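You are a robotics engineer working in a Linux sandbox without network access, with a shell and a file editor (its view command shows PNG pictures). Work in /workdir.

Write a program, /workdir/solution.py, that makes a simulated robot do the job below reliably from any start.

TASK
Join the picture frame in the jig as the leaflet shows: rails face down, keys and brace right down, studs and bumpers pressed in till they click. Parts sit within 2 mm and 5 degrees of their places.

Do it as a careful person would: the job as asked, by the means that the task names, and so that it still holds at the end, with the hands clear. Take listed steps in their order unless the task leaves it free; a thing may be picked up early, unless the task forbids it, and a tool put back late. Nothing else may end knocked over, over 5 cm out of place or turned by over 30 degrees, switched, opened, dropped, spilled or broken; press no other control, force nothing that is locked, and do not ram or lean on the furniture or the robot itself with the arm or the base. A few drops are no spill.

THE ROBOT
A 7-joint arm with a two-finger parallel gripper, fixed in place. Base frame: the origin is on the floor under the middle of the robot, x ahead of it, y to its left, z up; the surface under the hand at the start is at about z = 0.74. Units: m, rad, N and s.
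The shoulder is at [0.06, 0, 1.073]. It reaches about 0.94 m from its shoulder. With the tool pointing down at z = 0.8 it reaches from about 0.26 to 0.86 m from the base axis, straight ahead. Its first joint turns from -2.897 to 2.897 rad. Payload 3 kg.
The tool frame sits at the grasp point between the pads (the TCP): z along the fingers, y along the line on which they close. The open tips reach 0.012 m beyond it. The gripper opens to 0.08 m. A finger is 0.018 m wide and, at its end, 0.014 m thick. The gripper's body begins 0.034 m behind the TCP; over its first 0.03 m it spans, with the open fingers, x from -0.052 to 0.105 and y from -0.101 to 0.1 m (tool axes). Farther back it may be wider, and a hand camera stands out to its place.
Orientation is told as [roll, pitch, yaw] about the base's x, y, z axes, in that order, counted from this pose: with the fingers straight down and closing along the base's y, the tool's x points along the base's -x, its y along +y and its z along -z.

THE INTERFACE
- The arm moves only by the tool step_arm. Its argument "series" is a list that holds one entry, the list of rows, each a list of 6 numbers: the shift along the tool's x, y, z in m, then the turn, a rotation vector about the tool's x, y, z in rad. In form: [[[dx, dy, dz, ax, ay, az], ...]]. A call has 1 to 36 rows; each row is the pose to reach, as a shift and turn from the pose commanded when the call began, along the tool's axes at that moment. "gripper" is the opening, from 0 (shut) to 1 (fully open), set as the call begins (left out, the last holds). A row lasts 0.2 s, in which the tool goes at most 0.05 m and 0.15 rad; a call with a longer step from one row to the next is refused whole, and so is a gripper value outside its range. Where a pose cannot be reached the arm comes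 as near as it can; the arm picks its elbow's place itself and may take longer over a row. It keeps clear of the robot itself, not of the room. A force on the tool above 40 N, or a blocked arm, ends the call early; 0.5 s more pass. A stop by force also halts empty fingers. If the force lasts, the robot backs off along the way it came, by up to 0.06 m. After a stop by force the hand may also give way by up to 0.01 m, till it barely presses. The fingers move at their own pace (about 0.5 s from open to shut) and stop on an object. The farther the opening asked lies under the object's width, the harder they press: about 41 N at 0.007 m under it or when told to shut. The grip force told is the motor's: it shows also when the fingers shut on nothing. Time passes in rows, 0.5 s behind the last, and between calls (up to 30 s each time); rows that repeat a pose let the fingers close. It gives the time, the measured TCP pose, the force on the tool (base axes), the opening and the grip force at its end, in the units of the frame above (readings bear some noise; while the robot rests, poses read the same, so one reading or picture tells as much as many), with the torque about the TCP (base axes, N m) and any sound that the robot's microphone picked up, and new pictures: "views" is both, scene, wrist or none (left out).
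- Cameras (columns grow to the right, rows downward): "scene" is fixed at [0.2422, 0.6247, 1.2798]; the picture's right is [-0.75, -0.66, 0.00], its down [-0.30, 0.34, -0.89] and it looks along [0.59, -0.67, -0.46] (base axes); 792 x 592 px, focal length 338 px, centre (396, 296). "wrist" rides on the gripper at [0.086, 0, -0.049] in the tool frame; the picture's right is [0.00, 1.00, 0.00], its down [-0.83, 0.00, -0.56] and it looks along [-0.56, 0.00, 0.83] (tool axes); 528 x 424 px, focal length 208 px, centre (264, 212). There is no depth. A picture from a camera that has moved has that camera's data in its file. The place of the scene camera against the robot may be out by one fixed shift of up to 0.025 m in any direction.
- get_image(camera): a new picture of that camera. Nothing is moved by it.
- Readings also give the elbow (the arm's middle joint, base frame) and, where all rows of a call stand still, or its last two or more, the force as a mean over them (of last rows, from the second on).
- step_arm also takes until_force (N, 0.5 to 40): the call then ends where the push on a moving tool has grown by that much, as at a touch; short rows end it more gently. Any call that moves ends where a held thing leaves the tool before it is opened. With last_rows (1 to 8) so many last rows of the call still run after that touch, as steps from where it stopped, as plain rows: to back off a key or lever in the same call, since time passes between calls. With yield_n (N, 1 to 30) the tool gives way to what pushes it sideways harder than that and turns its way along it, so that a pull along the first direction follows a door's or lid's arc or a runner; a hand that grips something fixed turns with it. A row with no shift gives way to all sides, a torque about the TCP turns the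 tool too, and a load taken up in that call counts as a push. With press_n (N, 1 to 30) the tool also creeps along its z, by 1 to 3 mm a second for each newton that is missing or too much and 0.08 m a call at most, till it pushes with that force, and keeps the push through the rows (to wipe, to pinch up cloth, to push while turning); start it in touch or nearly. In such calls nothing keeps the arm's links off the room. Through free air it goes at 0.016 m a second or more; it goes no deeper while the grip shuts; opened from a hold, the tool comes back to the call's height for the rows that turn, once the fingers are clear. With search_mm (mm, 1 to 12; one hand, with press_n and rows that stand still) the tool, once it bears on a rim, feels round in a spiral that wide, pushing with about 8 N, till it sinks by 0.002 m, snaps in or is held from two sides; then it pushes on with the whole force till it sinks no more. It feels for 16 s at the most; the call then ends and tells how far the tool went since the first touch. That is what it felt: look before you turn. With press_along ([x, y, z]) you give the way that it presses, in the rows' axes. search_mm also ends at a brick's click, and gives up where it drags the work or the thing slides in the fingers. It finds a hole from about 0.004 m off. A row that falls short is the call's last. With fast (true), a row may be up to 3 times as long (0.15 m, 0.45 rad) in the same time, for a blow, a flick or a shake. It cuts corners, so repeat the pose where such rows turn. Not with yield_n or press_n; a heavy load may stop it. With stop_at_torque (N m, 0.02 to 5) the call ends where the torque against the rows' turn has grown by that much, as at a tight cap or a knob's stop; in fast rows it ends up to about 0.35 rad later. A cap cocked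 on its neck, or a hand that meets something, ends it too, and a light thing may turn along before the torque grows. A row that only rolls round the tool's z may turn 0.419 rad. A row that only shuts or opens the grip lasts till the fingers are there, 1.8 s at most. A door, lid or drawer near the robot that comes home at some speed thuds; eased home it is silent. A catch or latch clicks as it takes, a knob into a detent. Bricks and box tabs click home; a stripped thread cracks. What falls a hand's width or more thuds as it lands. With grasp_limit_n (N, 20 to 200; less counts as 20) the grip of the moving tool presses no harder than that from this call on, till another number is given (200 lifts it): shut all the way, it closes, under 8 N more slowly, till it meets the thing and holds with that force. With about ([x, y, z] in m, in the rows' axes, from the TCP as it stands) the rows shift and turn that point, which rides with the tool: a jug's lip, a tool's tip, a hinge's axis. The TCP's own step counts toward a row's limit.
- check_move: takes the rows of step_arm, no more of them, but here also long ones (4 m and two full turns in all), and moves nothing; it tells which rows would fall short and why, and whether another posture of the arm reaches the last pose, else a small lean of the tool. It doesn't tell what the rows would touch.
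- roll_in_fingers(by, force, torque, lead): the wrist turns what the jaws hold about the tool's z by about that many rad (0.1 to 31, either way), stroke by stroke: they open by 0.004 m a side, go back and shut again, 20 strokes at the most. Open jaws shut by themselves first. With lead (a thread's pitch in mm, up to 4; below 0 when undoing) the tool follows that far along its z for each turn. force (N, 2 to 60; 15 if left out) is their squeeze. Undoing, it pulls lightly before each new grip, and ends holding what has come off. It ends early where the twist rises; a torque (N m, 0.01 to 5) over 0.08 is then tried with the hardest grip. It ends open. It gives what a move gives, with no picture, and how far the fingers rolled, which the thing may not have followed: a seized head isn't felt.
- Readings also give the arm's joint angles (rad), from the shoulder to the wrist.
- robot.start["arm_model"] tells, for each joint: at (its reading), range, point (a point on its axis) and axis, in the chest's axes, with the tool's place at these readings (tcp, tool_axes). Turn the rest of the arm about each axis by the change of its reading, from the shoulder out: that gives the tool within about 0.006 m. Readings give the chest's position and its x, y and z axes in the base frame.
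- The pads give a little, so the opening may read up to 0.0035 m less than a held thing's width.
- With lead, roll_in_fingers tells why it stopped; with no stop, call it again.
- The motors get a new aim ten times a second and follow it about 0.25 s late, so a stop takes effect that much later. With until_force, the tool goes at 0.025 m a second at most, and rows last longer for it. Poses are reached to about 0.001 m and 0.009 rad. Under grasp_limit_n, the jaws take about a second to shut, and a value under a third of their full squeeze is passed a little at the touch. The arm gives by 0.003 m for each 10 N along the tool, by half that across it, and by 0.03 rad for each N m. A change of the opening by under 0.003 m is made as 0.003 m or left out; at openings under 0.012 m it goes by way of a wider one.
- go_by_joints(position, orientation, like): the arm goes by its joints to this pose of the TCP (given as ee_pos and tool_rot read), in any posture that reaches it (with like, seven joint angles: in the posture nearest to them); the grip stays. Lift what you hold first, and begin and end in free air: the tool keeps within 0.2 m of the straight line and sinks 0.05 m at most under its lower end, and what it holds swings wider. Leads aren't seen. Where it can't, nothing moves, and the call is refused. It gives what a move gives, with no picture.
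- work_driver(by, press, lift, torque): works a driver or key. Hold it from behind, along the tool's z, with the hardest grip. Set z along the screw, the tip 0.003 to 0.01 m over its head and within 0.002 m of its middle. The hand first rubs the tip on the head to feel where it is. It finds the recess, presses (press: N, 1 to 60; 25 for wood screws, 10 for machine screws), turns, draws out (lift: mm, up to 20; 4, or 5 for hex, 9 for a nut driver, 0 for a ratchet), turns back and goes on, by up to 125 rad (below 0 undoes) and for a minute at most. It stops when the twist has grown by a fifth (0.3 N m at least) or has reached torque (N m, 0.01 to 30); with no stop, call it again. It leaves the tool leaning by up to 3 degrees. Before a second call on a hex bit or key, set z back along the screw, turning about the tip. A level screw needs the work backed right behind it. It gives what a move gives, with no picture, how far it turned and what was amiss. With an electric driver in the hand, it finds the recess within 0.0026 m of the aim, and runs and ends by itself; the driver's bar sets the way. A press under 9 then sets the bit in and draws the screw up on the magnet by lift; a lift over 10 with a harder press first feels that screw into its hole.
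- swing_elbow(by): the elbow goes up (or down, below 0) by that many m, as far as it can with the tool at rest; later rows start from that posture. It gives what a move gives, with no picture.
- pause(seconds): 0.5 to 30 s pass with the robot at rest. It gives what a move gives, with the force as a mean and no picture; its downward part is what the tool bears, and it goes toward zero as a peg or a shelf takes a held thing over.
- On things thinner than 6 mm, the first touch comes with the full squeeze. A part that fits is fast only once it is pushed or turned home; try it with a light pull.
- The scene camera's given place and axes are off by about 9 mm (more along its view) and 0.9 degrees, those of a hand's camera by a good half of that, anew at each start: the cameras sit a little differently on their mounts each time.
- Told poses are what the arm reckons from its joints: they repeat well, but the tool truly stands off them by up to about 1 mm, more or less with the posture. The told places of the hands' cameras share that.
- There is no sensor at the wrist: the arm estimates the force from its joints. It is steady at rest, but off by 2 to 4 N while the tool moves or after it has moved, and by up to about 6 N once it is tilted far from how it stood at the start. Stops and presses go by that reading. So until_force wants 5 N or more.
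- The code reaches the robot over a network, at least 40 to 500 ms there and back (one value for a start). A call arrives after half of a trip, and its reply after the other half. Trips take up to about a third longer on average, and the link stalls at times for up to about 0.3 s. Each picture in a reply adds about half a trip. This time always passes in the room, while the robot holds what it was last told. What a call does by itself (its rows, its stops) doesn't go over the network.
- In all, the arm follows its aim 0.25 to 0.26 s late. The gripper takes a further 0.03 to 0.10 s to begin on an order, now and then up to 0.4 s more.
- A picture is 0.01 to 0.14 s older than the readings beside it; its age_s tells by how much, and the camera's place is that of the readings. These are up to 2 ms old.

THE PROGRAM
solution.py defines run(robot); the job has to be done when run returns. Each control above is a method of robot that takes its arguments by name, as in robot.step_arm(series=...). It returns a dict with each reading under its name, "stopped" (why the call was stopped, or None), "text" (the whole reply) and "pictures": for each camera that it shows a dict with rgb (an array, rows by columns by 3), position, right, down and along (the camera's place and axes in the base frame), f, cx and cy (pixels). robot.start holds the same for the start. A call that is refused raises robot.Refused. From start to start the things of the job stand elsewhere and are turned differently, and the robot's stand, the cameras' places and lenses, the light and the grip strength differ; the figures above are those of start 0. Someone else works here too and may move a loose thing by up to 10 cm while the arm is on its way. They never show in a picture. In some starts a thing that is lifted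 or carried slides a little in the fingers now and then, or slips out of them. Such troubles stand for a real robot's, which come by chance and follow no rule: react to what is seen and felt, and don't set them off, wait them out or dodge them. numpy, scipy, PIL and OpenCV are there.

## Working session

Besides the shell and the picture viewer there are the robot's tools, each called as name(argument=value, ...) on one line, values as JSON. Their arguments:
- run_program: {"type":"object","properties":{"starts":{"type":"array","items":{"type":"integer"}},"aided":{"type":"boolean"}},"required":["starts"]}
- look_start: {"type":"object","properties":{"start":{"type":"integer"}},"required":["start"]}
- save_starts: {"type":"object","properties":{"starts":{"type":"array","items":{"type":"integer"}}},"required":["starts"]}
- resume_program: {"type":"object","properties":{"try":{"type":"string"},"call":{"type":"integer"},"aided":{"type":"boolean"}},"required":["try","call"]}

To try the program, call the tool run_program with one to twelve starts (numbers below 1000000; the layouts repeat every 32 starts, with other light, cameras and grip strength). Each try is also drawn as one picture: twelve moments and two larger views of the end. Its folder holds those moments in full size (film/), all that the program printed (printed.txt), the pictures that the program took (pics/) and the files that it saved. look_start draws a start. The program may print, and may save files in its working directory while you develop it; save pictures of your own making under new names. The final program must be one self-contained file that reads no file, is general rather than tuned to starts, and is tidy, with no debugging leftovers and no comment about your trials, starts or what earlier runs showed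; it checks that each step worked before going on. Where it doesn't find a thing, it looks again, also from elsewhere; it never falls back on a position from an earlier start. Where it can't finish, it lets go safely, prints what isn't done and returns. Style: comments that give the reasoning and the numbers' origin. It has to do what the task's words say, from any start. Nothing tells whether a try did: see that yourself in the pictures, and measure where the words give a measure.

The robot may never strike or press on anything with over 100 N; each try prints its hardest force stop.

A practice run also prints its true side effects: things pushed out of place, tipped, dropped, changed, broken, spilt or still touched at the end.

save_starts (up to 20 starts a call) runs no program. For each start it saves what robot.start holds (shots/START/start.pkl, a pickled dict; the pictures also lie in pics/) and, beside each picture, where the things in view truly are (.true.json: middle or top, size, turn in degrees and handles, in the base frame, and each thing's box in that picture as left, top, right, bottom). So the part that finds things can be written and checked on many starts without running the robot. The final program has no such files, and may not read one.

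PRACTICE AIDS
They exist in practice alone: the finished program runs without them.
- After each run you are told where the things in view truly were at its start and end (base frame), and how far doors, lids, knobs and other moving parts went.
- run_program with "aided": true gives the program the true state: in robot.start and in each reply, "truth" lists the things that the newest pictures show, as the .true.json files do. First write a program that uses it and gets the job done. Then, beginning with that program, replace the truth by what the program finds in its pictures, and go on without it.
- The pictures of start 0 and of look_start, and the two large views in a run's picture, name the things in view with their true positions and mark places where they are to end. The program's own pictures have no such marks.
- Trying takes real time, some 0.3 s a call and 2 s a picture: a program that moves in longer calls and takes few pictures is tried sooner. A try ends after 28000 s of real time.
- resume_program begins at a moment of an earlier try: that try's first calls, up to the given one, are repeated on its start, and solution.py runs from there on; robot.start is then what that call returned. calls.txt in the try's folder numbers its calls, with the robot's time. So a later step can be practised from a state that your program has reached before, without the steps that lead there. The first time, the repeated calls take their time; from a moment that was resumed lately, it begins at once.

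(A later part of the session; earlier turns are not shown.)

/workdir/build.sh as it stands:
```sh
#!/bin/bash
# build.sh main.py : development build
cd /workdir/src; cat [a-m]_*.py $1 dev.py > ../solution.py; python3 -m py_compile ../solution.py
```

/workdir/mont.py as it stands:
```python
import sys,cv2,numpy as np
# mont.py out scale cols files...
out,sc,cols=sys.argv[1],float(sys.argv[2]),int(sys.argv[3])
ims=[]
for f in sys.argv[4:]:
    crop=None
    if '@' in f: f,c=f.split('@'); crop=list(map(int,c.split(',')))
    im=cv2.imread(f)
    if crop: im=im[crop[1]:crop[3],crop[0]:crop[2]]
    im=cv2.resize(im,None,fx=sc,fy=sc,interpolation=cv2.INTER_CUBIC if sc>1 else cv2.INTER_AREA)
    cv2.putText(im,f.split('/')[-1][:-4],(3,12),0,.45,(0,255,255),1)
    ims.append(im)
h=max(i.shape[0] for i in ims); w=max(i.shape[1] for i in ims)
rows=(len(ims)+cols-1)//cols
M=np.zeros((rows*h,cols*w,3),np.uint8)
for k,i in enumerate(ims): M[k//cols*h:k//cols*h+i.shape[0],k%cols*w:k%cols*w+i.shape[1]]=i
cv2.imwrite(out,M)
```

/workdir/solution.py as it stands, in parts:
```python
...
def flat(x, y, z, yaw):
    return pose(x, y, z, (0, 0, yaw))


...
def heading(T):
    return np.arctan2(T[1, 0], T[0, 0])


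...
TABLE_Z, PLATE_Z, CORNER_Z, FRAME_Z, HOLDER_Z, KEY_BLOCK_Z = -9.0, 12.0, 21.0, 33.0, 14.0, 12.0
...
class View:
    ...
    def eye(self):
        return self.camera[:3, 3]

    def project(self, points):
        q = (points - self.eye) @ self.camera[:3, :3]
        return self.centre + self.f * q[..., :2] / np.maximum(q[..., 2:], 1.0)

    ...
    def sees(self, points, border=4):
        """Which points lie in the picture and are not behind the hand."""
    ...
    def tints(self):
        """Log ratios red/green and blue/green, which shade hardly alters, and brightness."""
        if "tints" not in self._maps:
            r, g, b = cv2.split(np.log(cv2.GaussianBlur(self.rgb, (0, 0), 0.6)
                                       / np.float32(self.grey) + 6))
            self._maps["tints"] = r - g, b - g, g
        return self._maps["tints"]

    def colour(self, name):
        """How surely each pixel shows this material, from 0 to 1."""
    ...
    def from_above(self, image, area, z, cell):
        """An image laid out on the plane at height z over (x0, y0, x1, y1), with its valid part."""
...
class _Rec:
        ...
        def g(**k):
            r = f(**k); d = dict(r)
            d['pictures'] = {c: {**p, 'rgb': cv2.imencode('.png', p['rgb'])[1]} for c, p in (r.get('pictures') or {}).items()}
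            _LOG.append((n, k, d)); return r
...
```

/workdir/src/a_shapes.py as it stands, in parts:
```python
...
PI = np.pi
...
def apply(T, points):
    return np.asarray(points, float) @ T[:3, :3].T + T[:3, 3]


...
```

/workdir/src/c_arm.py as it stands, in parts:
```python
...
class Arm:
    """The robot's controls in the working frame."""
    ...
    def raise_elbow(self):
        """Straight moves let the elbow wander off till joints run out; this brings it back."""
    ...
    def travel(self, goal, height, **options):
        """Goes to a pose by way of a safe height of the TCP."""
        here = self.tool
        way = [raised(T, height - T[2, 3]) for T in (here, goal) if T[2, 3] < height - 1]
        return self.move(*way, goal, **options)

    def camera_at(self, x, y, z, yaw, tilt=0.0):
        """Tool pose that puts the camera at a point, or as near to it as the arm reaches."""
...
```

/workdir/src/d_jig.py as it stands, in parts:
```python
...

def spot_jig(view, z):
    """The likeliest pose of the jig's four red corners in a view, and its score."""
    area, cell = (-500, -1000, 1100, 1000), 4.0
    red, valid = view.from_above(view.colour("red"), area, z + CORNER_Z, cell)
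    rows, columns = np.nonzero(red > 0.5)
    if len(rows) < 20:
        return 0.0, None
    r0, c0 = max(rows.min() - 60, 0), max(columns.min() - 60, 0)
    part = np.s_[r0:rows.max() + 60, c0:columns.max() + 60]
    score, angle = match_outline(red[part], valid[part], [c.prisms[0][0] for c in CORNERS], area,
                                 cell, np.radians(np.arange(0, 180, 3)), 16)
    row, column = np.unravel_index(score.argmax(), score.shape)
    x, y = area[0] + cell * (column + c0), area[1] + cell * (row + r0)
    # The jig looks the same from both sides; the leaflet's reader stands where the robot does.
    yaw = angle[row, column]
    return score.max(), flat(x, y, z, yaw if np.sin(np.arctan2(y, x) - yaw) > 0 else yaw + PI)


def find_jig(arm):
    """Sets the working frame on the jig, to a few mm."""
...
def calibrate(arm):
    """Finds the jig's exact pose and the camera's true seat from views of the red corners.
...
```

View /tmp/m.png

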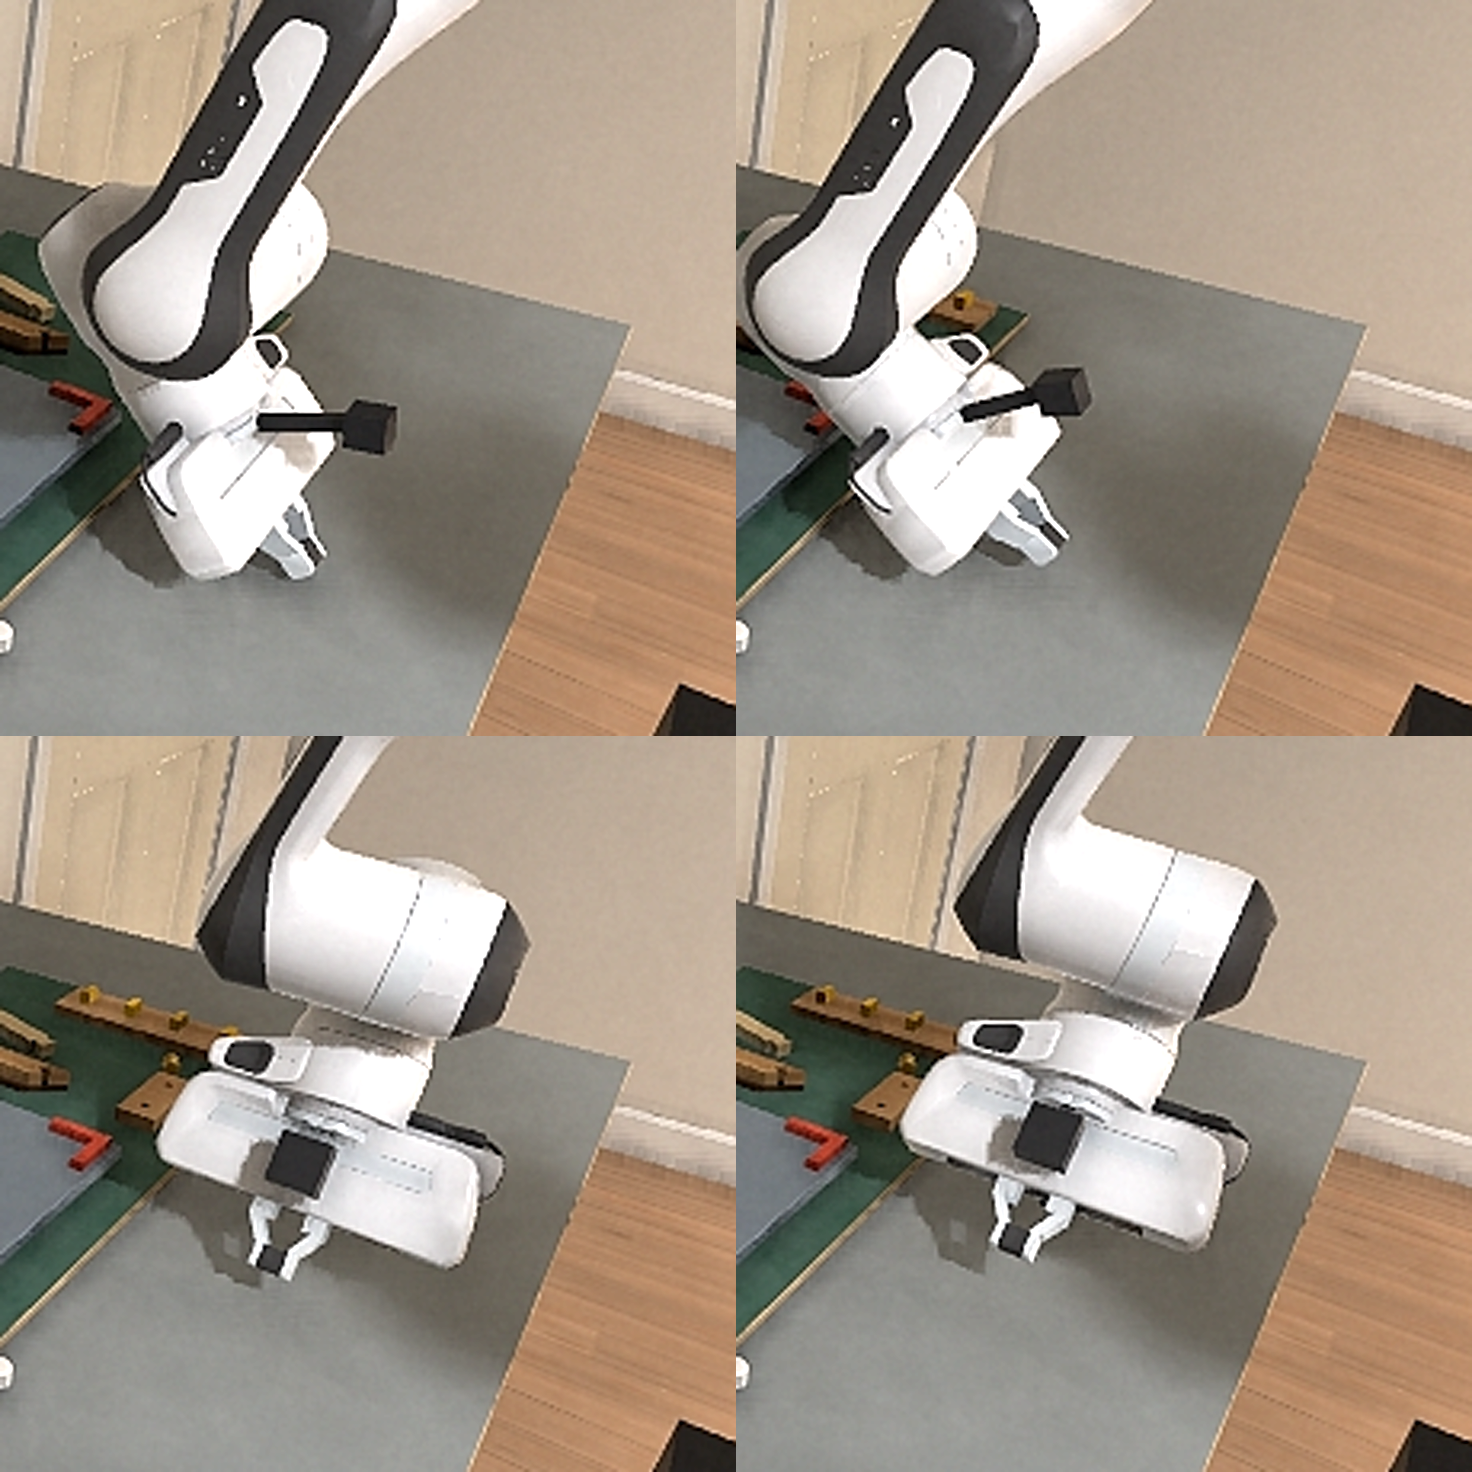

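```bash
cd /workdir && cat > src/x_collect.py <<'E'

def run(robot):
    arm = Arm(robot)
    find_jig(arm)
    arm.raise_elbow()
    calibrate(arm)
    T = {}
    def upd():
        for t in arm.reply.get('truth', []):
            c = apply(arm.base, 1e3 * np.array(t['centre']))
            if t['name'] in ('hanging stud', 'rubber bumper', 'dovetail key'): T[tuple(t['centre'])] = c
    keep = []
    for x, y in ((300, 40), (300, -150), (230, -260), (-220, -260), (-330, -140), (-330, 20)):
        arm.travel(arm.camera_at(x, y, 270, PI / 2, 0.25), 75, look=True); upd(); keep.append(('survey', len(_LOG)))
    arm.raise_elbow()
    for c in sorted(T.values(), key=lambda c: c[0]):
        if c[0] > 370 and abs(c[1]+45) > 10: continue
        arm.travel(arm.camera_at(c[0], c[1] - 20, 125, PI / 2), 63, look=True); keep.append(('above', len(_LOG)))
        arm.travel(arm.camera_at(c[0], c[1] - 86, 105, PI / 2), 56, look=True); keep.append(('oblique', len(_LOG)))
    _pickle.dump((arm.base, arm.mount_error, arm.told_mount, arm.grey, keep), open('state.pkl', 'wb'))
E
./build.sh x_collect.py
```

```text
(no output)
```

run_program(starts=[2,7,11,12,21,28], aided=true)

```text
start 2: the program ran to its end; ended at 71 s after 25 calls; force stops 0; side effects: none; picture: runs/010_start2/film.png
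truly, at the start (base frame, m): bottom rail middle [0.675, 0.371, 0.759], turned 0.0 degrees; plain rail middle [0.673, 0.323, 0.759], turned 0.0 degrees; short rail middle [0.715, 0.221, 0.759], turned 0.0 degrees; short rail middle [0.725, -0.224, 0.759], turned 0.0 degrees; dovetail key middle [0.56, -0.415, 0.768], turned -90.0 degrees; dovetail key middle [0.61, -0.415, 0.768], turned -90.0 degrees; dovetail key middle [0.66, -0.415, 0.768], turned -90.0 degrees; dovetail key middle [0.71, -0.415, 0.768], turned -90.0 degrees; pine brace middle [0.814, -0.361, 0.756], turned -51.0 degrees; hanging stud middle [0.564, -0.209, 0.757], turned 41.0 degrees; rubber bumper middle [0.463, 0.22, 0.75], turned 169.0 degrees; hanging stud middle [0.565, -0.29, 0.766], turned -90.0 degrees; rubber bumper middle [0.465, 0.141, 0.75], turned 154.0 degrees; corner jig middle [0.655, -0.03, 0.759], turned -90.0 degrees; green work board middle [0.675, -0.03, 0.751], turned -90.0 degrees
truly, at the end (base frame, m): bottom rail middle [0.675, 0.371, 0.759], turned 0.0 degrees; plain rail middle [0.673, 0.323, 0.759], turned 0.0 degrees; short rail middle [0.715, 0.221, 0.759], turned 0.0 degrees; short rail middle [0.725, -0.224, 0.759], turned 0.0 degrees; dovetail key middle [0.56, -0.415, 0.768], turned -90.0 degrees; dovetail key middle [0.61, -0.415, 0.768], turned -90.0 degrees; dovetail key middle [0.66, -0.415, 0.768], turned -90.0 degrees; dovetail key middle [0.71, -0.415, 0.768], turned -90.0 degrees; pine brace middle [0.814, -0.361, 0.756], turned -51.0 degrees; hanging stud middle [0.564, -0.209, 0.757], turned 41.0 degrees; rubber bumper middle [0.463, 0.22, 0.75], turned 169.0 degrees; hanging stud middle [0.565, -0.29, 0.766], turned -90.0 degrees; rubber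 bumper middle [0.465, 0.141, 0.75], turned 154.0 degrees; green work board middle [0.675, -0.03, 0.751], turned -90.0 degrees; corner jig middle [0.655, -0.03, 0.759], turned -90.0 degrees

start 7: the program ran to its end; ended at 59 s after 26 calls; force stops 0; side effects: none; picture: runs/010_start7/film.png
truly, at the start (base frame, m): bottom rail middle [0.25, 0.775, 0.759], turned 45.0 degrees; plain rail middle [0.303, 0.722, 0.759], turned 45.0 degrees; short rail middle [0.396, 0.691, 0.759], turned -105.0 degrees; short rail middle [0.706, 0.39, 0.759], turned 45.0 degrees; dovetail key middle [0.725, 0.138, 0.768], turned -45.0 degrees; dovetail key middle [0.76, 0.174, 0.768], turned -45.0 degrees; dovetail key middle [0.795, 0.209, 0.768], turned -45.0 degrees; dovetail key middle [0.831, 0.244, 0.768], turned -45.0 degrees; pine brace middle [0.771, 0.326, 0.756], turned -45.0 degrees; hanging stud middle [0.556, 0.206, 0.752], turned -145.0 degrees; rubber bumper middle [0.232, 0.574, 0.759], turned 25.0 degrees; hanging stud middle [0.582, 0.161, 0.748], turned -172.0 degrees; rubber bumper middle [0.336, 0.472, 0.759], turned 19.0 degrees; corner jig middle [0.52, 0.478, 0.759], turned -45.0 degrees; green work board middle [0.534, 0.492, 0.751], turned -45.0 degrees
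truly, at the end (base frame, m): bottom rail middle [0.25, 0.775, 0.759], turned 45.0 degrees; plain rail middle [0.303, 0.722, 0.759], turned 45.0 degrees; short rail middle [0.396, 0.691, 0.759], turned -105.0 degrees; short rail middle [0.706, 0.39, 0.759], turned 45.0 degrees; dovetail key middle [0.725, 0.138, 0.768], turned -45.0 degrees; dovetail key middle [0.76, 0.174, 0.768], turned -45.0 degrees; dovetail key middle [0.795, 0.209, 0.768], turned -45.0 degrees; dovetail key middle [0.831, 0.244, 0.768], turned -45.0 degrees; pine brace middle [0.771, 0.326, 0.756], turned -45.0 degrees; hanging stud middle [0.556, 0.206, 0.752], turned -145.0 degrees; rubber bumper middle [0.232, 0.574, 0.759], turned 25.0 degrees; hanging stud middle [0.582, 0.161, 0.748], turned -172.0 degrees; rubber bumper middle [0.336, 0.472, 0.759], turned 19.0 degrees; green work board middle [0.534, 0.492, 0.751], turned -45.0 degrees; corner jig middle [0.52, 0.478, 0.759], turned -45.0 degrees

start 11: the program ran to its end; ended at 74 s after 26 calls; force stops 0; side effects: none; picture: runs/010_start11/film.png
truly, at the start (base frame, m): bottom rail middle [0.677, 0.403, 0.759], turned -168.0 degrees; plain rail middle [0.675, 0.296, 0.759], turned 0.0 degrees; short rail middle [0.703, 0.202, 0.759], turned 169.0 degrees; short rail middle [0.725, -0.224, 0.759], turned 0.0 degrees; dovetail key middle [0.56, -0.415, 0.768], turned -90.0 degrees; dovetail key middle [0.61, -0.415, 0.768], turned -90.0 degrees; dovetail key middle [0.66, -0.415, 0.768], turned -90.0 degrees; dovetail key middle [0.71, -0.415, 0.768], turned -90.0 degrees; pine brace middle [0.725, -0.315, 0.756], turned -90.0 degrees; hanging stud middle [0.48, -0.191, 0.748], turned -163.0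 degrees; rubber bumper middle [0.565, 0.235, 0.764], turned -90.0 degrees; hanging stud middle [0.53, -0.283, 0.757], turned 177.0 degrees; rubber bumper middle [0.53, 0.175, 0.758], turned -86.0 degrees
truly, at the end (base frame, m): bottom rail middle [0.677, 0.403, 0.759], turned -168.0 degrees; plain rail middle [0.675, 0.296, 0.759], turned 0.0 degrees; short rail middle [0.703, 0.202, 0.759], turned 169.0 degrees; short rail middle [0.725, -0.224, 0.759], turned 0.0 degrees; dovetail key middle [0.56, -0.415, 0.768], turned -90.0 degrees; dovetail key middle [0.61, -0.415, 0.768], turned -90.0 degrees; dovetail key middle [0.66, -0.415, 0.768], turned -90.0 degrees; dovetail key middle [0.71, -0.415, 0.768], turned -90.0 degrees; pine brace middle [0.725, -0.315, 0.756], turned -90.0 degrees; hanging stud middle [0.48, -0.191, 0.748], turned -163.0 degrees; hanging stud middle [0.53, -0.283, 0.757], turned 177.0 degrees; green work board middle [0.675, -0.03, 0.751], turned -90.0 degrees; corner jig middle [0.655, -0.03, 0.759], turned -90.0 degrees

start 12: the program ran to its end; ended at 63 s after 25 calls; force stops 0; side effects: none; picture: runs/010_start12/film.png
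truly, at the start (base frame, m): bottom rail middle [0.625, 0.421, 0.759], turned 0.0 degrees; plain rail middle [0.625, 0.346, 0.759], turned 0.0 degrees; short rail middle [0.665, 0.271, 0.759], turned 0.0 degrees; short rail middle [0.675, -0.174, 0.759], turned 0.0 degrees; dovetail key middle [0.51, -0.365, 0.768], turned -90.0 degrees; dovetail key middle [0.56, -0.365, 0.768], turned -90.0 degrees; dovetail key middle [0.61, -0.365, 0.768], turned -90.0 degrees; dovetail key middle [0.66, -0.365, 0.768], turned -90.0 degrees; pine brace middle [0.675, -0.265, 0.756], turned -90.0 degrees; hanging stud middle [0.406, -0.161, 0.748], turned 170.0 degrees; rubber bumper middle [0.45, 0.209, 0.75], turned -93.0 degrees; hanging stud middle [0.445, -0.29, 0.752], turned 145.0 degrees; rubber bumper middle [0.428, 0.147, 0.75], turned 7.0 degrees; corner jig middle [0.605, 0.02, 0.759], turned -90.0 degrees; green work board middle [0.625, 0.02, 0.751], turned -90.0 degrees
truly, at the end (base frame, m): bottom rail middle [0.625, 0.421, 0.759], turned 0.0 degrees; plain rail middle [0.625, 0.346, 0.759], turned 0.0 degrees; short rail middle [0.665, 0.271, 0.759], turned 0.0 degrees; short rail middle [0.675, -0.174, 0.759], turned 0.0 degrees; dovetail key middle [0.51, -0.365, 0.768], turned -90.0 degrees; dovetail key middle [0.56, -0.365, 0.768], turned -90.0 degrees; dovetail key middle [0.61, -0.365, 0.768], turned -90.0 degrees; dovetail key middle [0.66, -0.365, 0.768], turned -90.0 degrees; pine brace middle [0.675, -0.265, 0.756], turned -90.0 degrees; hanging stud middle [0.406, -0.161, 0.748], turned 170.0 degrees; rubber bumper middle [0.45, 0.209, 0.75], turned -93.0 degrees; hanging stud middle [0.445, -0.29, 0.752], turned 145.0 degrees; rubber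 bumper middle [0.428, 0.147, 0.75], turned 7.0 degrees; green work board middle [0.625, 0.02, 0.751], turned -90.0 degrees; corner jig middle [0.605, 0.02, 0.759], turned -90.0 degrees

start 21: the program ran to its end; ended at 60 s after 25 calls; force stops 0; side effects: none; picture: runs/010_start21/film.png
truly, at the start (base frame, m): bottom rail middle [0.629, 0.443, 0.759], turned -157.0 degrees; plain rail middle [0.625, 0.346, 0.759], turned 0.0 degrees; short rail middle [0.665, 0.271, 0.759], turned 0.0 degrees; short rail middle [0.675, -0.174, 0.759], turned 0.0 degrees; dovetail key middle [0.51, -0.365, 0.768], turned -90.0 degrees; dovetail key middle [0.56, -0.365, 0.768], turned -90.0 degrees; dovetail key middle [0.61, -0.365, 0.768], turned -90.0 degrees; dovetail key middle [0.66, -0.365, 0.768], turned -90.0 degrees; pine brace middle [0.675, -0.265, 0.756], turned -90.0 degrees; hanging stud middle [0.408, -0.239, 0.748], turned -42.0 degrees; rubber bumper middle [0.48, 0.298, 0.758], turned -84.0 degrees; hanging stud middle [0.426, -0.311, 0.748], turned -125.0 degrees; rubber bumper middle [0.432, 0.246, 0.75], turned 115.0 degrees; corner jig middle [0.605, 0.02, 0.759], turned -90.0 degrees; green work board middle [0.625, 0.02, 0.751], turned -90.0 degrees
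truly, at the end (base frame, m): bottom rail middle [0.629, 0.443, 0.759], turned -157.0 degrees; plain rail middle [0.625, 0.346, 0.759], turned 0.0 degrees; short rail middle [0.665, 0.271, 0.759], turned 0.0 degrees; short rail middle [0.675, -0.174, 0.759], turned 0.0 degrees; dovetail key middle [0.51, -0.365, 0.768], turned -90.0 degrees; dovetail key middle [0.56, -0.365, 0.768], turned -90.0 degrees; dovetail key middle [0.61, -0.365, 0.768], turned -90.0 degrees; dovetail key middle [0.66, -0.365, 0.768], turned -90.0 degrees; pine brace middle [0.675, -0.265, 0.756], turned -90.0 degrees; hanging stud middle [0.408, -0.239, 0.748], turned -42.0 degrees; rubber bumper middle [0.48, 0.298, 0.758], turned -84.0 degrees; hanging stud middle [0.426, -0.311, 0.748], turned -125.0 degrees; rubber bumper middle [0.432, 0.246, 0.75], turned 115.0 degrees; green work board middle [0.625, 0.02, 0.751], turned -90.0 degrees; corner jig middle [0.605, 0.02, 0.759], turned -90.0 degrees

start 28: the program ran to its end; ended at 34 s after 8 calls; force stops 0; side effects: none; picture: runs/010_start28/film.png
truly, at the start (base frame, m): bottom rail middle [0.185, 0.784, 0.758], turned 22.0 degrees; plain rail middle [0.303, 0.722, 0.759], turned 45.0 degrees; short rail middle [0.423, 0.708, 0.759], turned 80.0 degrees; short rail middle [0.706, 0.39, 0.759], turned 45.0 degrees; dovetail key middle [0.725, 0.138, 0.768], turned -45.0 degrees; dovetail key middle [0.76, 0.174, 0.768], turned -45.0 degrees; dovetail key middle [0.795, 0.209, 0.768], turned -45.0 degrees; dovetail key middle [0.831, 0.244, 0.768], turned -45.0 degrees; pine brace middle [0.771, 0.326, 0.756], turned -45.0 degrees; hanging stud middle [0.5, 0.215, 0.748], turned 161.0 degrees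; rubber bumper middle [0.219, 0.553, 0.75], turned -60.0 degrees; hanging stud middle [0.64, 0.104, 0.748], turned 60.0 degrees; rubber bumper middle [0.242, 0.515, 0.75], turned 174.0 degrees; corner jig middle [0.52, 0.478, 0.759], turned -45.0 degrees; green work board middle [0.534, 0.492, 0.751], turned -45.0 degrees
truly, at the end (base frame, m): bottom rail middle [0.185, 0.784, 0.758], turned 22.0 degrees; plain rail middle [0.303, 0.722, 0.759], turned 45.0 degrees; short rail middle [0.423, 0.708, 0.759], turned 80.0 degrees; short rail middle [0.706, 0.39, 0.759], turned 45.0 degrees; dovetail key middle [0.725, 0.138, 0.768], turned -45.0 degrees; dovetail key middle [0.76, 0.174, 0.768], turned -45.0 degrees; dovetail key middle [0.795, 0.209, 0.768], turned -45.0 degrees; dovetail key middle [0.831, 0.244, 0.768], turned -45.0 degrees; pine brace middle [0.771, 0.326, 0.756], turned -45.0 degrees; hanging stud middle [0.5, 0.215, 0.748], turned 161.0 degrees; rubber bumper middle [0.219, 0.553, 0.75], turned -60.0 degrees; hanging stud middle [0.64, 0.104, 0.748], turned 60.0 degrees; rubber bumper middle [0.242, 0.515, 0.75], turned 174.0 degrees
Traceback (most recent call last):
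  File "solution.py", line 768, in run
    try: _run(_Rec(robot))
         ~~~~^^^^^^^^^^^^^
  File "solution.py", line 722, in run
    find_jig(arm)
    ~~~~~~~~^^^^^
  File "solution.py", line 650, in find_jig
    raise Stuck("the jig is not to be seen")
<run_path>.Stuck: the jig is not to be seen
```

```bash
cd /workdir && grep -E "jig" runs/010_start*/notes.txt | cut -c1-220; python3 mont.py /tmp/m.png 0.8 3 runs/010_start28/pics/00[0-2]_wrist.png
```

```text
runs/010_start11/notes.txt:#1 jig [0.71 0.52] 0.64
runs/010_start11/notes.txt:#10 calib [ 3.66 -1.11 -5.95] [0.64 0.07 0.35] jig [655.74 -30.16 749.87] [  0.02  -0.07 -89.95] bias 0.34 found 0.99 596 rms 0.22 grey [155. 164. 167.]
runs/010_start12/notes.txt:#1 jig [0.48 0.77] 0.41
runs/010_start12/notes.txt:#9 calib [ -0.61   2.7  -10.11] [-0.18  0.12 -0.53] jig [604.57  21.1  749.66] [  0.03   0.03 -89.89] bias 0.30 found 0.97 547 rms 0.19 grey [155. 155. 151.]
runs/010_start2/notes.txt:#1 jig [0.55 0.26] 0.44
runs/010_start2/notes.txt:#9 calib [ -0.11  -1.4  -11.69] [-0.01  0.55 -0.12] jig [655.27 -30.92 749.  ] [ -0.03   0.07 -89.92] bias 0.46 found 0.96 580 rms 0.21 grey [121. 130. 134.]
runs/010_start21/notes.txt:#1 jig [0.65 0.81] 0.72
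runs/010_start21/notes.txt:#9 calib [4.9  0.04 2.39] [ 0.47  0.4  -0.47] jig [606.28  20.33 748.99] [  0.18   0.04 -89.86] bias 0.62 found 1.00 605 rms 0.28 grey [115. 122. 119.]
runs/010_start28/notes.txt:#1 jig [0.41 0.67] 0.35
runs/010_start28/notes.txt:#2 jig [0.41 0.67] 0.35
runs/010_start28/notes.txt:#3 jig [0.41 0.67] 0.00
runs/010_start28/notes.txt:#4 jig [0.41 0.67] 0.39
runs/010_start28/notes.txt:#5 jig [0.41 0.67] 0.00
runs/010_start28/notes.txt:#6 jig [0.41 0.67] 0.24
runs/010_start28/notes.txt:#7 jig [0.41 0.67] 0.36
runs/010_start28/notes.txt:#8 jig [0.41 0.67] 0.00
runs/010_start28/notes.txt:    find_jig(arm)
runs/010_start28/notes.txt:  File "solution.py", line 650, in find_jig
runs/010_start28/notes.txt:    raise Stuck("the jig is not to be seen")
runs/010_start28/notes.txt:<run_path>.Stuck: the jig is not to be seen
runs/010_start7/notes.txt:#1 jig [0.52 0.57] 0.38
runs/010_start7/notes.txt:#2 jig [0.52 0.57] 0.41
runs/010_start7/notes.txt:#10 calib [  1.64  -3.81 -10.85] [ 0.2  -0.05  0.26] jig [518.73 477.19 748.26] [ -0.13   0.02 -44.87] bias 0.49 found 1.00 588 rms 0.25 grey [125. 130. 130.]
```

View /tmp/m.png

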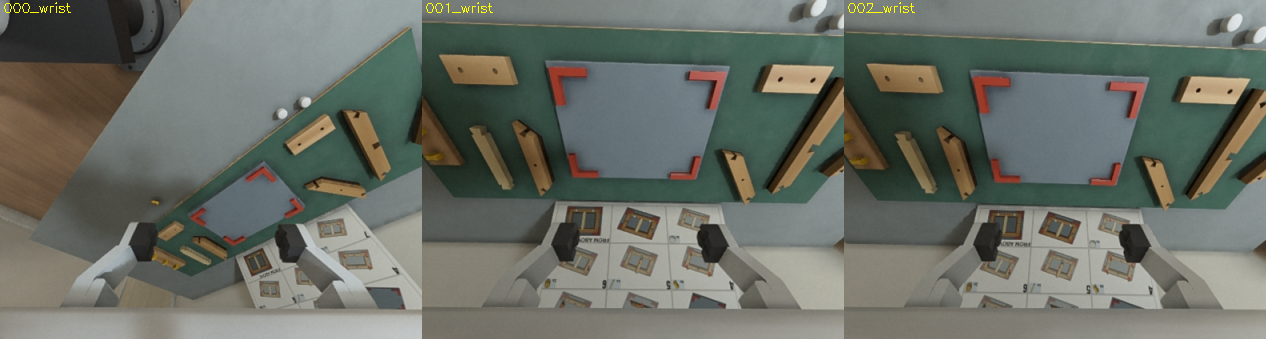

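```bash
cd /workdir && python3 - <<'E'
s=open('src/d_jig.py').read()
s=s.replace('''def spot_jig(view, z):
    """The likeliest pose of the jig's four red corners in a view, and its score."""
    area, cell = (-500, -1000, 1100, 1000), 4.0
    red, valid = view.from_above(view.colour("red"), area, z + CORNER_Z, cell)
    rows, columns = np.nonzero(red > 0.5)
    if len(rows) < 20:
        return 0.0, None
''','''def spot_jig(view, z):
    """The likeliest pose of the jig in a view, and its score.

    The camera may sit a centimetre off along its view, which is like another height.
    """
    return max((match_corners(view, z, dz) for dz in (-14, -7, 0, 7, 14)), key=lambda m: m[0])


def match_corners(view, z, dz):
    area, cell = (-500, -1000, 1100, 1000), 4.0
    red, valid = view.from_above(view.colour("red"), area, z + dz + CORNER_Z, cell)
    rows, columns = np.nonzero(red > 0.5)
    if len(rows) < 20:
        return 0.0, None
''')
open('src/d_jig.py','w').write(s)
E
./build.sh x_collect.py
cat > off.py <<'E'
"""offline helpers"""
import pickle, glob, sys, time
exec(open('/workdir/solution.py').read())
class Fake:
    def __init__(s, start): s.start = start
def decode(r):
    r = dict(r); r['pictures'] = {c: {**p, 'rgb': cv2.imdecode(p['rgb'], 1)} for c, p in r['pictures'].items()}
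    return r
def load(run):
    s, L = pickle.load(open(f'/workdir/runs/{run}/log.pkl', 'rb'))[:2]
    st = pickle.load(open(f'/workdir/runs/{run}/state.pkl', 'rb'))
    if 'arm_model' not in s: raise SystemExit('no model')
    arm = Arm(Fake(s)); arm.base, arm.mount_error, arm.told_mount, arm.grey = st[:4]
    def view(n):
        arm.reply = decode(L[n - 1][2]); return arm.view()
    return arm, L, st, view
def truth(arm, L, upto=None):
    out = {}
    for _, _, r in L[:upto]:
        for t in r.get('truth', []):
            c = apply(arm.base, 1e3 * np.array(t['centre']))
            out[(t['name'], tuple(np.round(c / 5)))] = (t['name'], c, np.radians(t['yaw']) + heading(arm.base), t['tilt'])
    return list(out.values())
RUNS = ['008_start1', '008_start6', '010_start2', '010_start7', '010_start11', '010_start12', '010_start21']
def bgr(v): return np.ascontiguousarray(np.uint8(v.rgb[..., ::-1]))
E
python3 - <<'E'
exec(open('/workdir/off.py').read())
s,L=pickle.load(open('/workdir/runs/010_start28/log.pkl','rb'))
arm=Arm(Fake(s)); arm.reply=decode(L[0][2]); print([round(match_corners(arm.view(),749,dz)[0],2) for dz in (-21,-14,-7,0,7,14,21)])
for run in RUNS:
    arm,L,st,view=load(run); tr=truth(arm,L)
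    S={}
    for tag,n in st[4]:
        v=view(n); r,b,g=v.tints()
        def add(k,P):
            P=np.array(P,float); P=P[v.sees(P)]
            P=P[np.linalg.norm(P[:,:2]-v.eye[:2],axis=1)<220]
            if len(P):
                u,w=np.int32(np.rint(v.project(P))).T; S.setdefault(k,[]).append(np.c_[r[w,u],b[w,u],np.exp(g[w,u])])
        add('board',[(x,-60,0) for x in range(-200,-140,5)]+[(340,y,0) for y in range(-30,20,5)])
        add('table',[(x,-230,-9) for x in range(-400,400,20)])
        add('plate',[(x,y,12) for x in range(-60,60,20) for y in (-30,30)])
        add('holder',[(x,-90,14) for x in (-240,-235,235,240)])
        add('block',[(385,y,12) for y in (-70,-20,30)])
        for name,c,yaw,tilt in tr:
            if 'rail' in name and not tilt: add('rail',apply(flat(c[0],c[1],21,yaw),[(x,0,0) for x in (-40,-30,30,40)]))
            if 'brace' in name: add('brace',apply(flat(c[0],c[1],14,yaw),[(0,x,0) for x in (-40,-30,30,40)]))
            if 'key' in name: add('key',apply(flat(c[0],c[1],26,yaw),[(x,0,0) for x in (-6,6)]))
            if 'stud' in name: add('stud',c+np.random.uniform(-3,3,(20,3)))
            if 'bumper' in name: add('bumper',c+(0,0,4)+np.random.uniform(-4,4,(20,3)))
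    print(run)
    o=''
    for k in ('board','table','plate','holder','block','rail','brace','key','stud','bumper'):
        if k in S:
            a=np.vstack(S[k]); p=np.percentile(a,[10,90],axis=0)
            o+='  %s r%.2f..%.2f b%.2f..%.2f g%d..%d'%(k,*p[:,0],*p[:,1],*p[:,2])+('\n' if k in('plate','rail') else '')
    print(o)
E
```

```text
[np.float32(0.53), np.float32(0.61), np.float32(0.49), np.float32(0.35), np.float32(0.26), np.float32(0.25), np.float32(0.23)]
008_start1
  board r-0.23..-0.15 b-0.27..-0.17 g53..95  table r0.05..0.06 b-0.07..-0.04 g118..163  plate r0.00..0.03 b-0.03..0.00 g97..123
  holder r0.31..0.37 b-0.46..-0.38 g86..148  block r0.32..0.37 b-0.49..-0.38 g78..123  rail r0.31..0.37 b-0.49..-0.42 g108..162
  brace r0.20..0.21 b-0.36..-0.34 g147..165  key r0.31..0.36 b-1.54..-1.21 g103..147  stud r0.16..0.39 b-1.18..-0.43 g64..209  bumper r0.08..0.11 b-0.12..-0.05 g106..231
008_start6
  board r-0.27..-0.19 b-0.22..-0.16 g61..99  table r0.04..0.07 b-0.09..-0.05 g110..167  plate r-0.01..0.02 b-0.02..0.01 g119..127
  holder r0.31..0.35 b-0.43..-0.38 g104..145  block r0.33..0.36 b-0.43..-0.38 g99..123  rail r0.34..0.37 b-0.49..-0.44 g102..133
  brace r0.20..0.23 b-0.36..-0.35 g135..157  key r0.30..0.32 b-1.34..-1.13 g125..159  stud r0.22..0.39 b-1.20..-0.67 g54..142  bumper r0.07..0.09 b-0.08..-0.05 g201..249
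010_start2
  board r-0.24..-0.20 b-0.23..-0.17 g62..102  table r0.04..0.06 b-0.08..-0.05 g122..171  plate r0.00..0.01 b-0.01..-0.00 g127..132
  holder r0.31..0.34 b-0.43..-0.39 g113..160  block r0.33..0.36 b-0.47..-0.39 g83..114  rail r0.30..0.36 b-0.49..-0.41 g108..162
  brace r0.19..0.22 b-0.37..-0.34 g148..166  key r0.31..0.35 b-1.45..-1.14 g112..143  stud r0.20..0.46 b-1.36..-0.60 g60..163  bumper r0.07..0.09 b-0.08..-0.06 g180..244
010_start7
  board r-0.24..-0.16 b-0.23..-0.16 g72..100  table r0.04..0.08 b-0.09..-0.05 g134..183  plate r0.01..0.04 b-0.07..-0.01 g88..126
  holder r0.29..0.34 b-0.45..-0.40 g129..167  block r0.34..0.40 b-0.48..-0.42 g109..161  rail r0.29..0.36 b-0.50..-0.43 g120..164
  brace r0.21..0.22 b-0.35..-0.33 g162..167  key r0.32..0.35 b-1.60..-1.10 g113..178  stud r0.25..0.40 b-1.15..-0.69 g69..146  bumper r0.06..0.11 b-0.12..-0.06 g151..241
010_start11
  board r-0.23..-0.18 b-0.21..-0.16 g86..125  table r0.04..0.06 b-0.08..-0.05 g146..204  plate r0.01..0.03 b-0.03..-0.01 g129..155
  holder r0.30..0.35 b-0.43..-0.39 g125..185  block r0.32..0.36 b-0.45..-0.39 g114..156  rail r0.30..0.36 b-0.49..-0.42 g145..188
  brace r0.19..0.21 b-0.37..-0.33 g171..212  key r0.30..0.35 b-1.41..-1.12 g138..190  stud r0.19..0.39 b-1.24..-0.63 g81..193  bumper r0.05..0.07 b-0.07..-0.02 g237..260
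010_start12
  board r-0.25..-0.20 b-0.21..-0.16 g80..111  table r0.04..0.07 b-0.09..-0.04 g120..185  plate r0.02..0.02 b-0.04..-0.04 g111..113
  holder r0.29..0.31 b-0.42..-0.39 g125..166  block r0.30..0.35 b-0.44..-0.38 g94..133  rail r0.28..0.33 b-0.49..-0.39 g128..178
  brace r0.18..0.19 b-0.32..-0.30 g160..183  key r0.29..0.30 b-1.54..-1.34 g132..161  stud r0.24..0.40 b-1.31..-0.70 g64..138  bumper r0.01..0.10 b-0.10..-0.02 g180..251
010_start21
  board r-0.24..-0.15 b-0.22..-0.15 g69..91  table r0.06..0.08 b-0.10..-0.03 g109..154  holder r0.32..0.36 b-0.42..-0.39 g114..148  block r0.33..0.38 b-1.19..-0.40 g92..123  rail r0.32..0.39 b-0.48..-0.41 g111..143
  brace r0.19..0.21 b-0.36..-0.34 g160..166  key r0.31..0.36 b-1.46..-1.19 g118..147  stud r0.21..0.42 b-1.20..-0.64 g72..169  bumper r0.10..0.11 b-0.07..-0.03 g181..232
```

```bash
cd /workdir && python3 - <<'E'
exec(open('/workdir/off.py').read())
tiles=[]
for run in RUNS:
    arm,L,st,view=load(run); tr=truth(arm,L)
    for tag,n in st[4]:
        if tag=='survey': continue
        v=view(n)
        aim=v.eye[:2]+(0,86 if tag=='oblique' else 15)
        name,c,yaw,tilt=min(tr,key=lambda t:np.hypot(*(t[1][:2]-aim)))
        if 'key' in name: continue
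        u,w=v.project(c)
        im=cv2.getRectSubPix(bgr(v),(72,72),(u,w)); im=cv2.resize(im,None,fx=2.1,fy=2.1,interpolation=cv2.INTER_CUBIC)
        cv2.putText(im,f'{run[9:]} T{tilt}',(2,12),0,.4,(0,0,255),1); tiles.append(im)
while len(tiles)%10: tiles.append(tiles[0]*0)
cv2.imwrite('/tmp/m.png',np.vstack([np.hstack(tiles[i:i+10]) for i in range(0,len(tiles),10)]))
E
```

```text
(no output)
```

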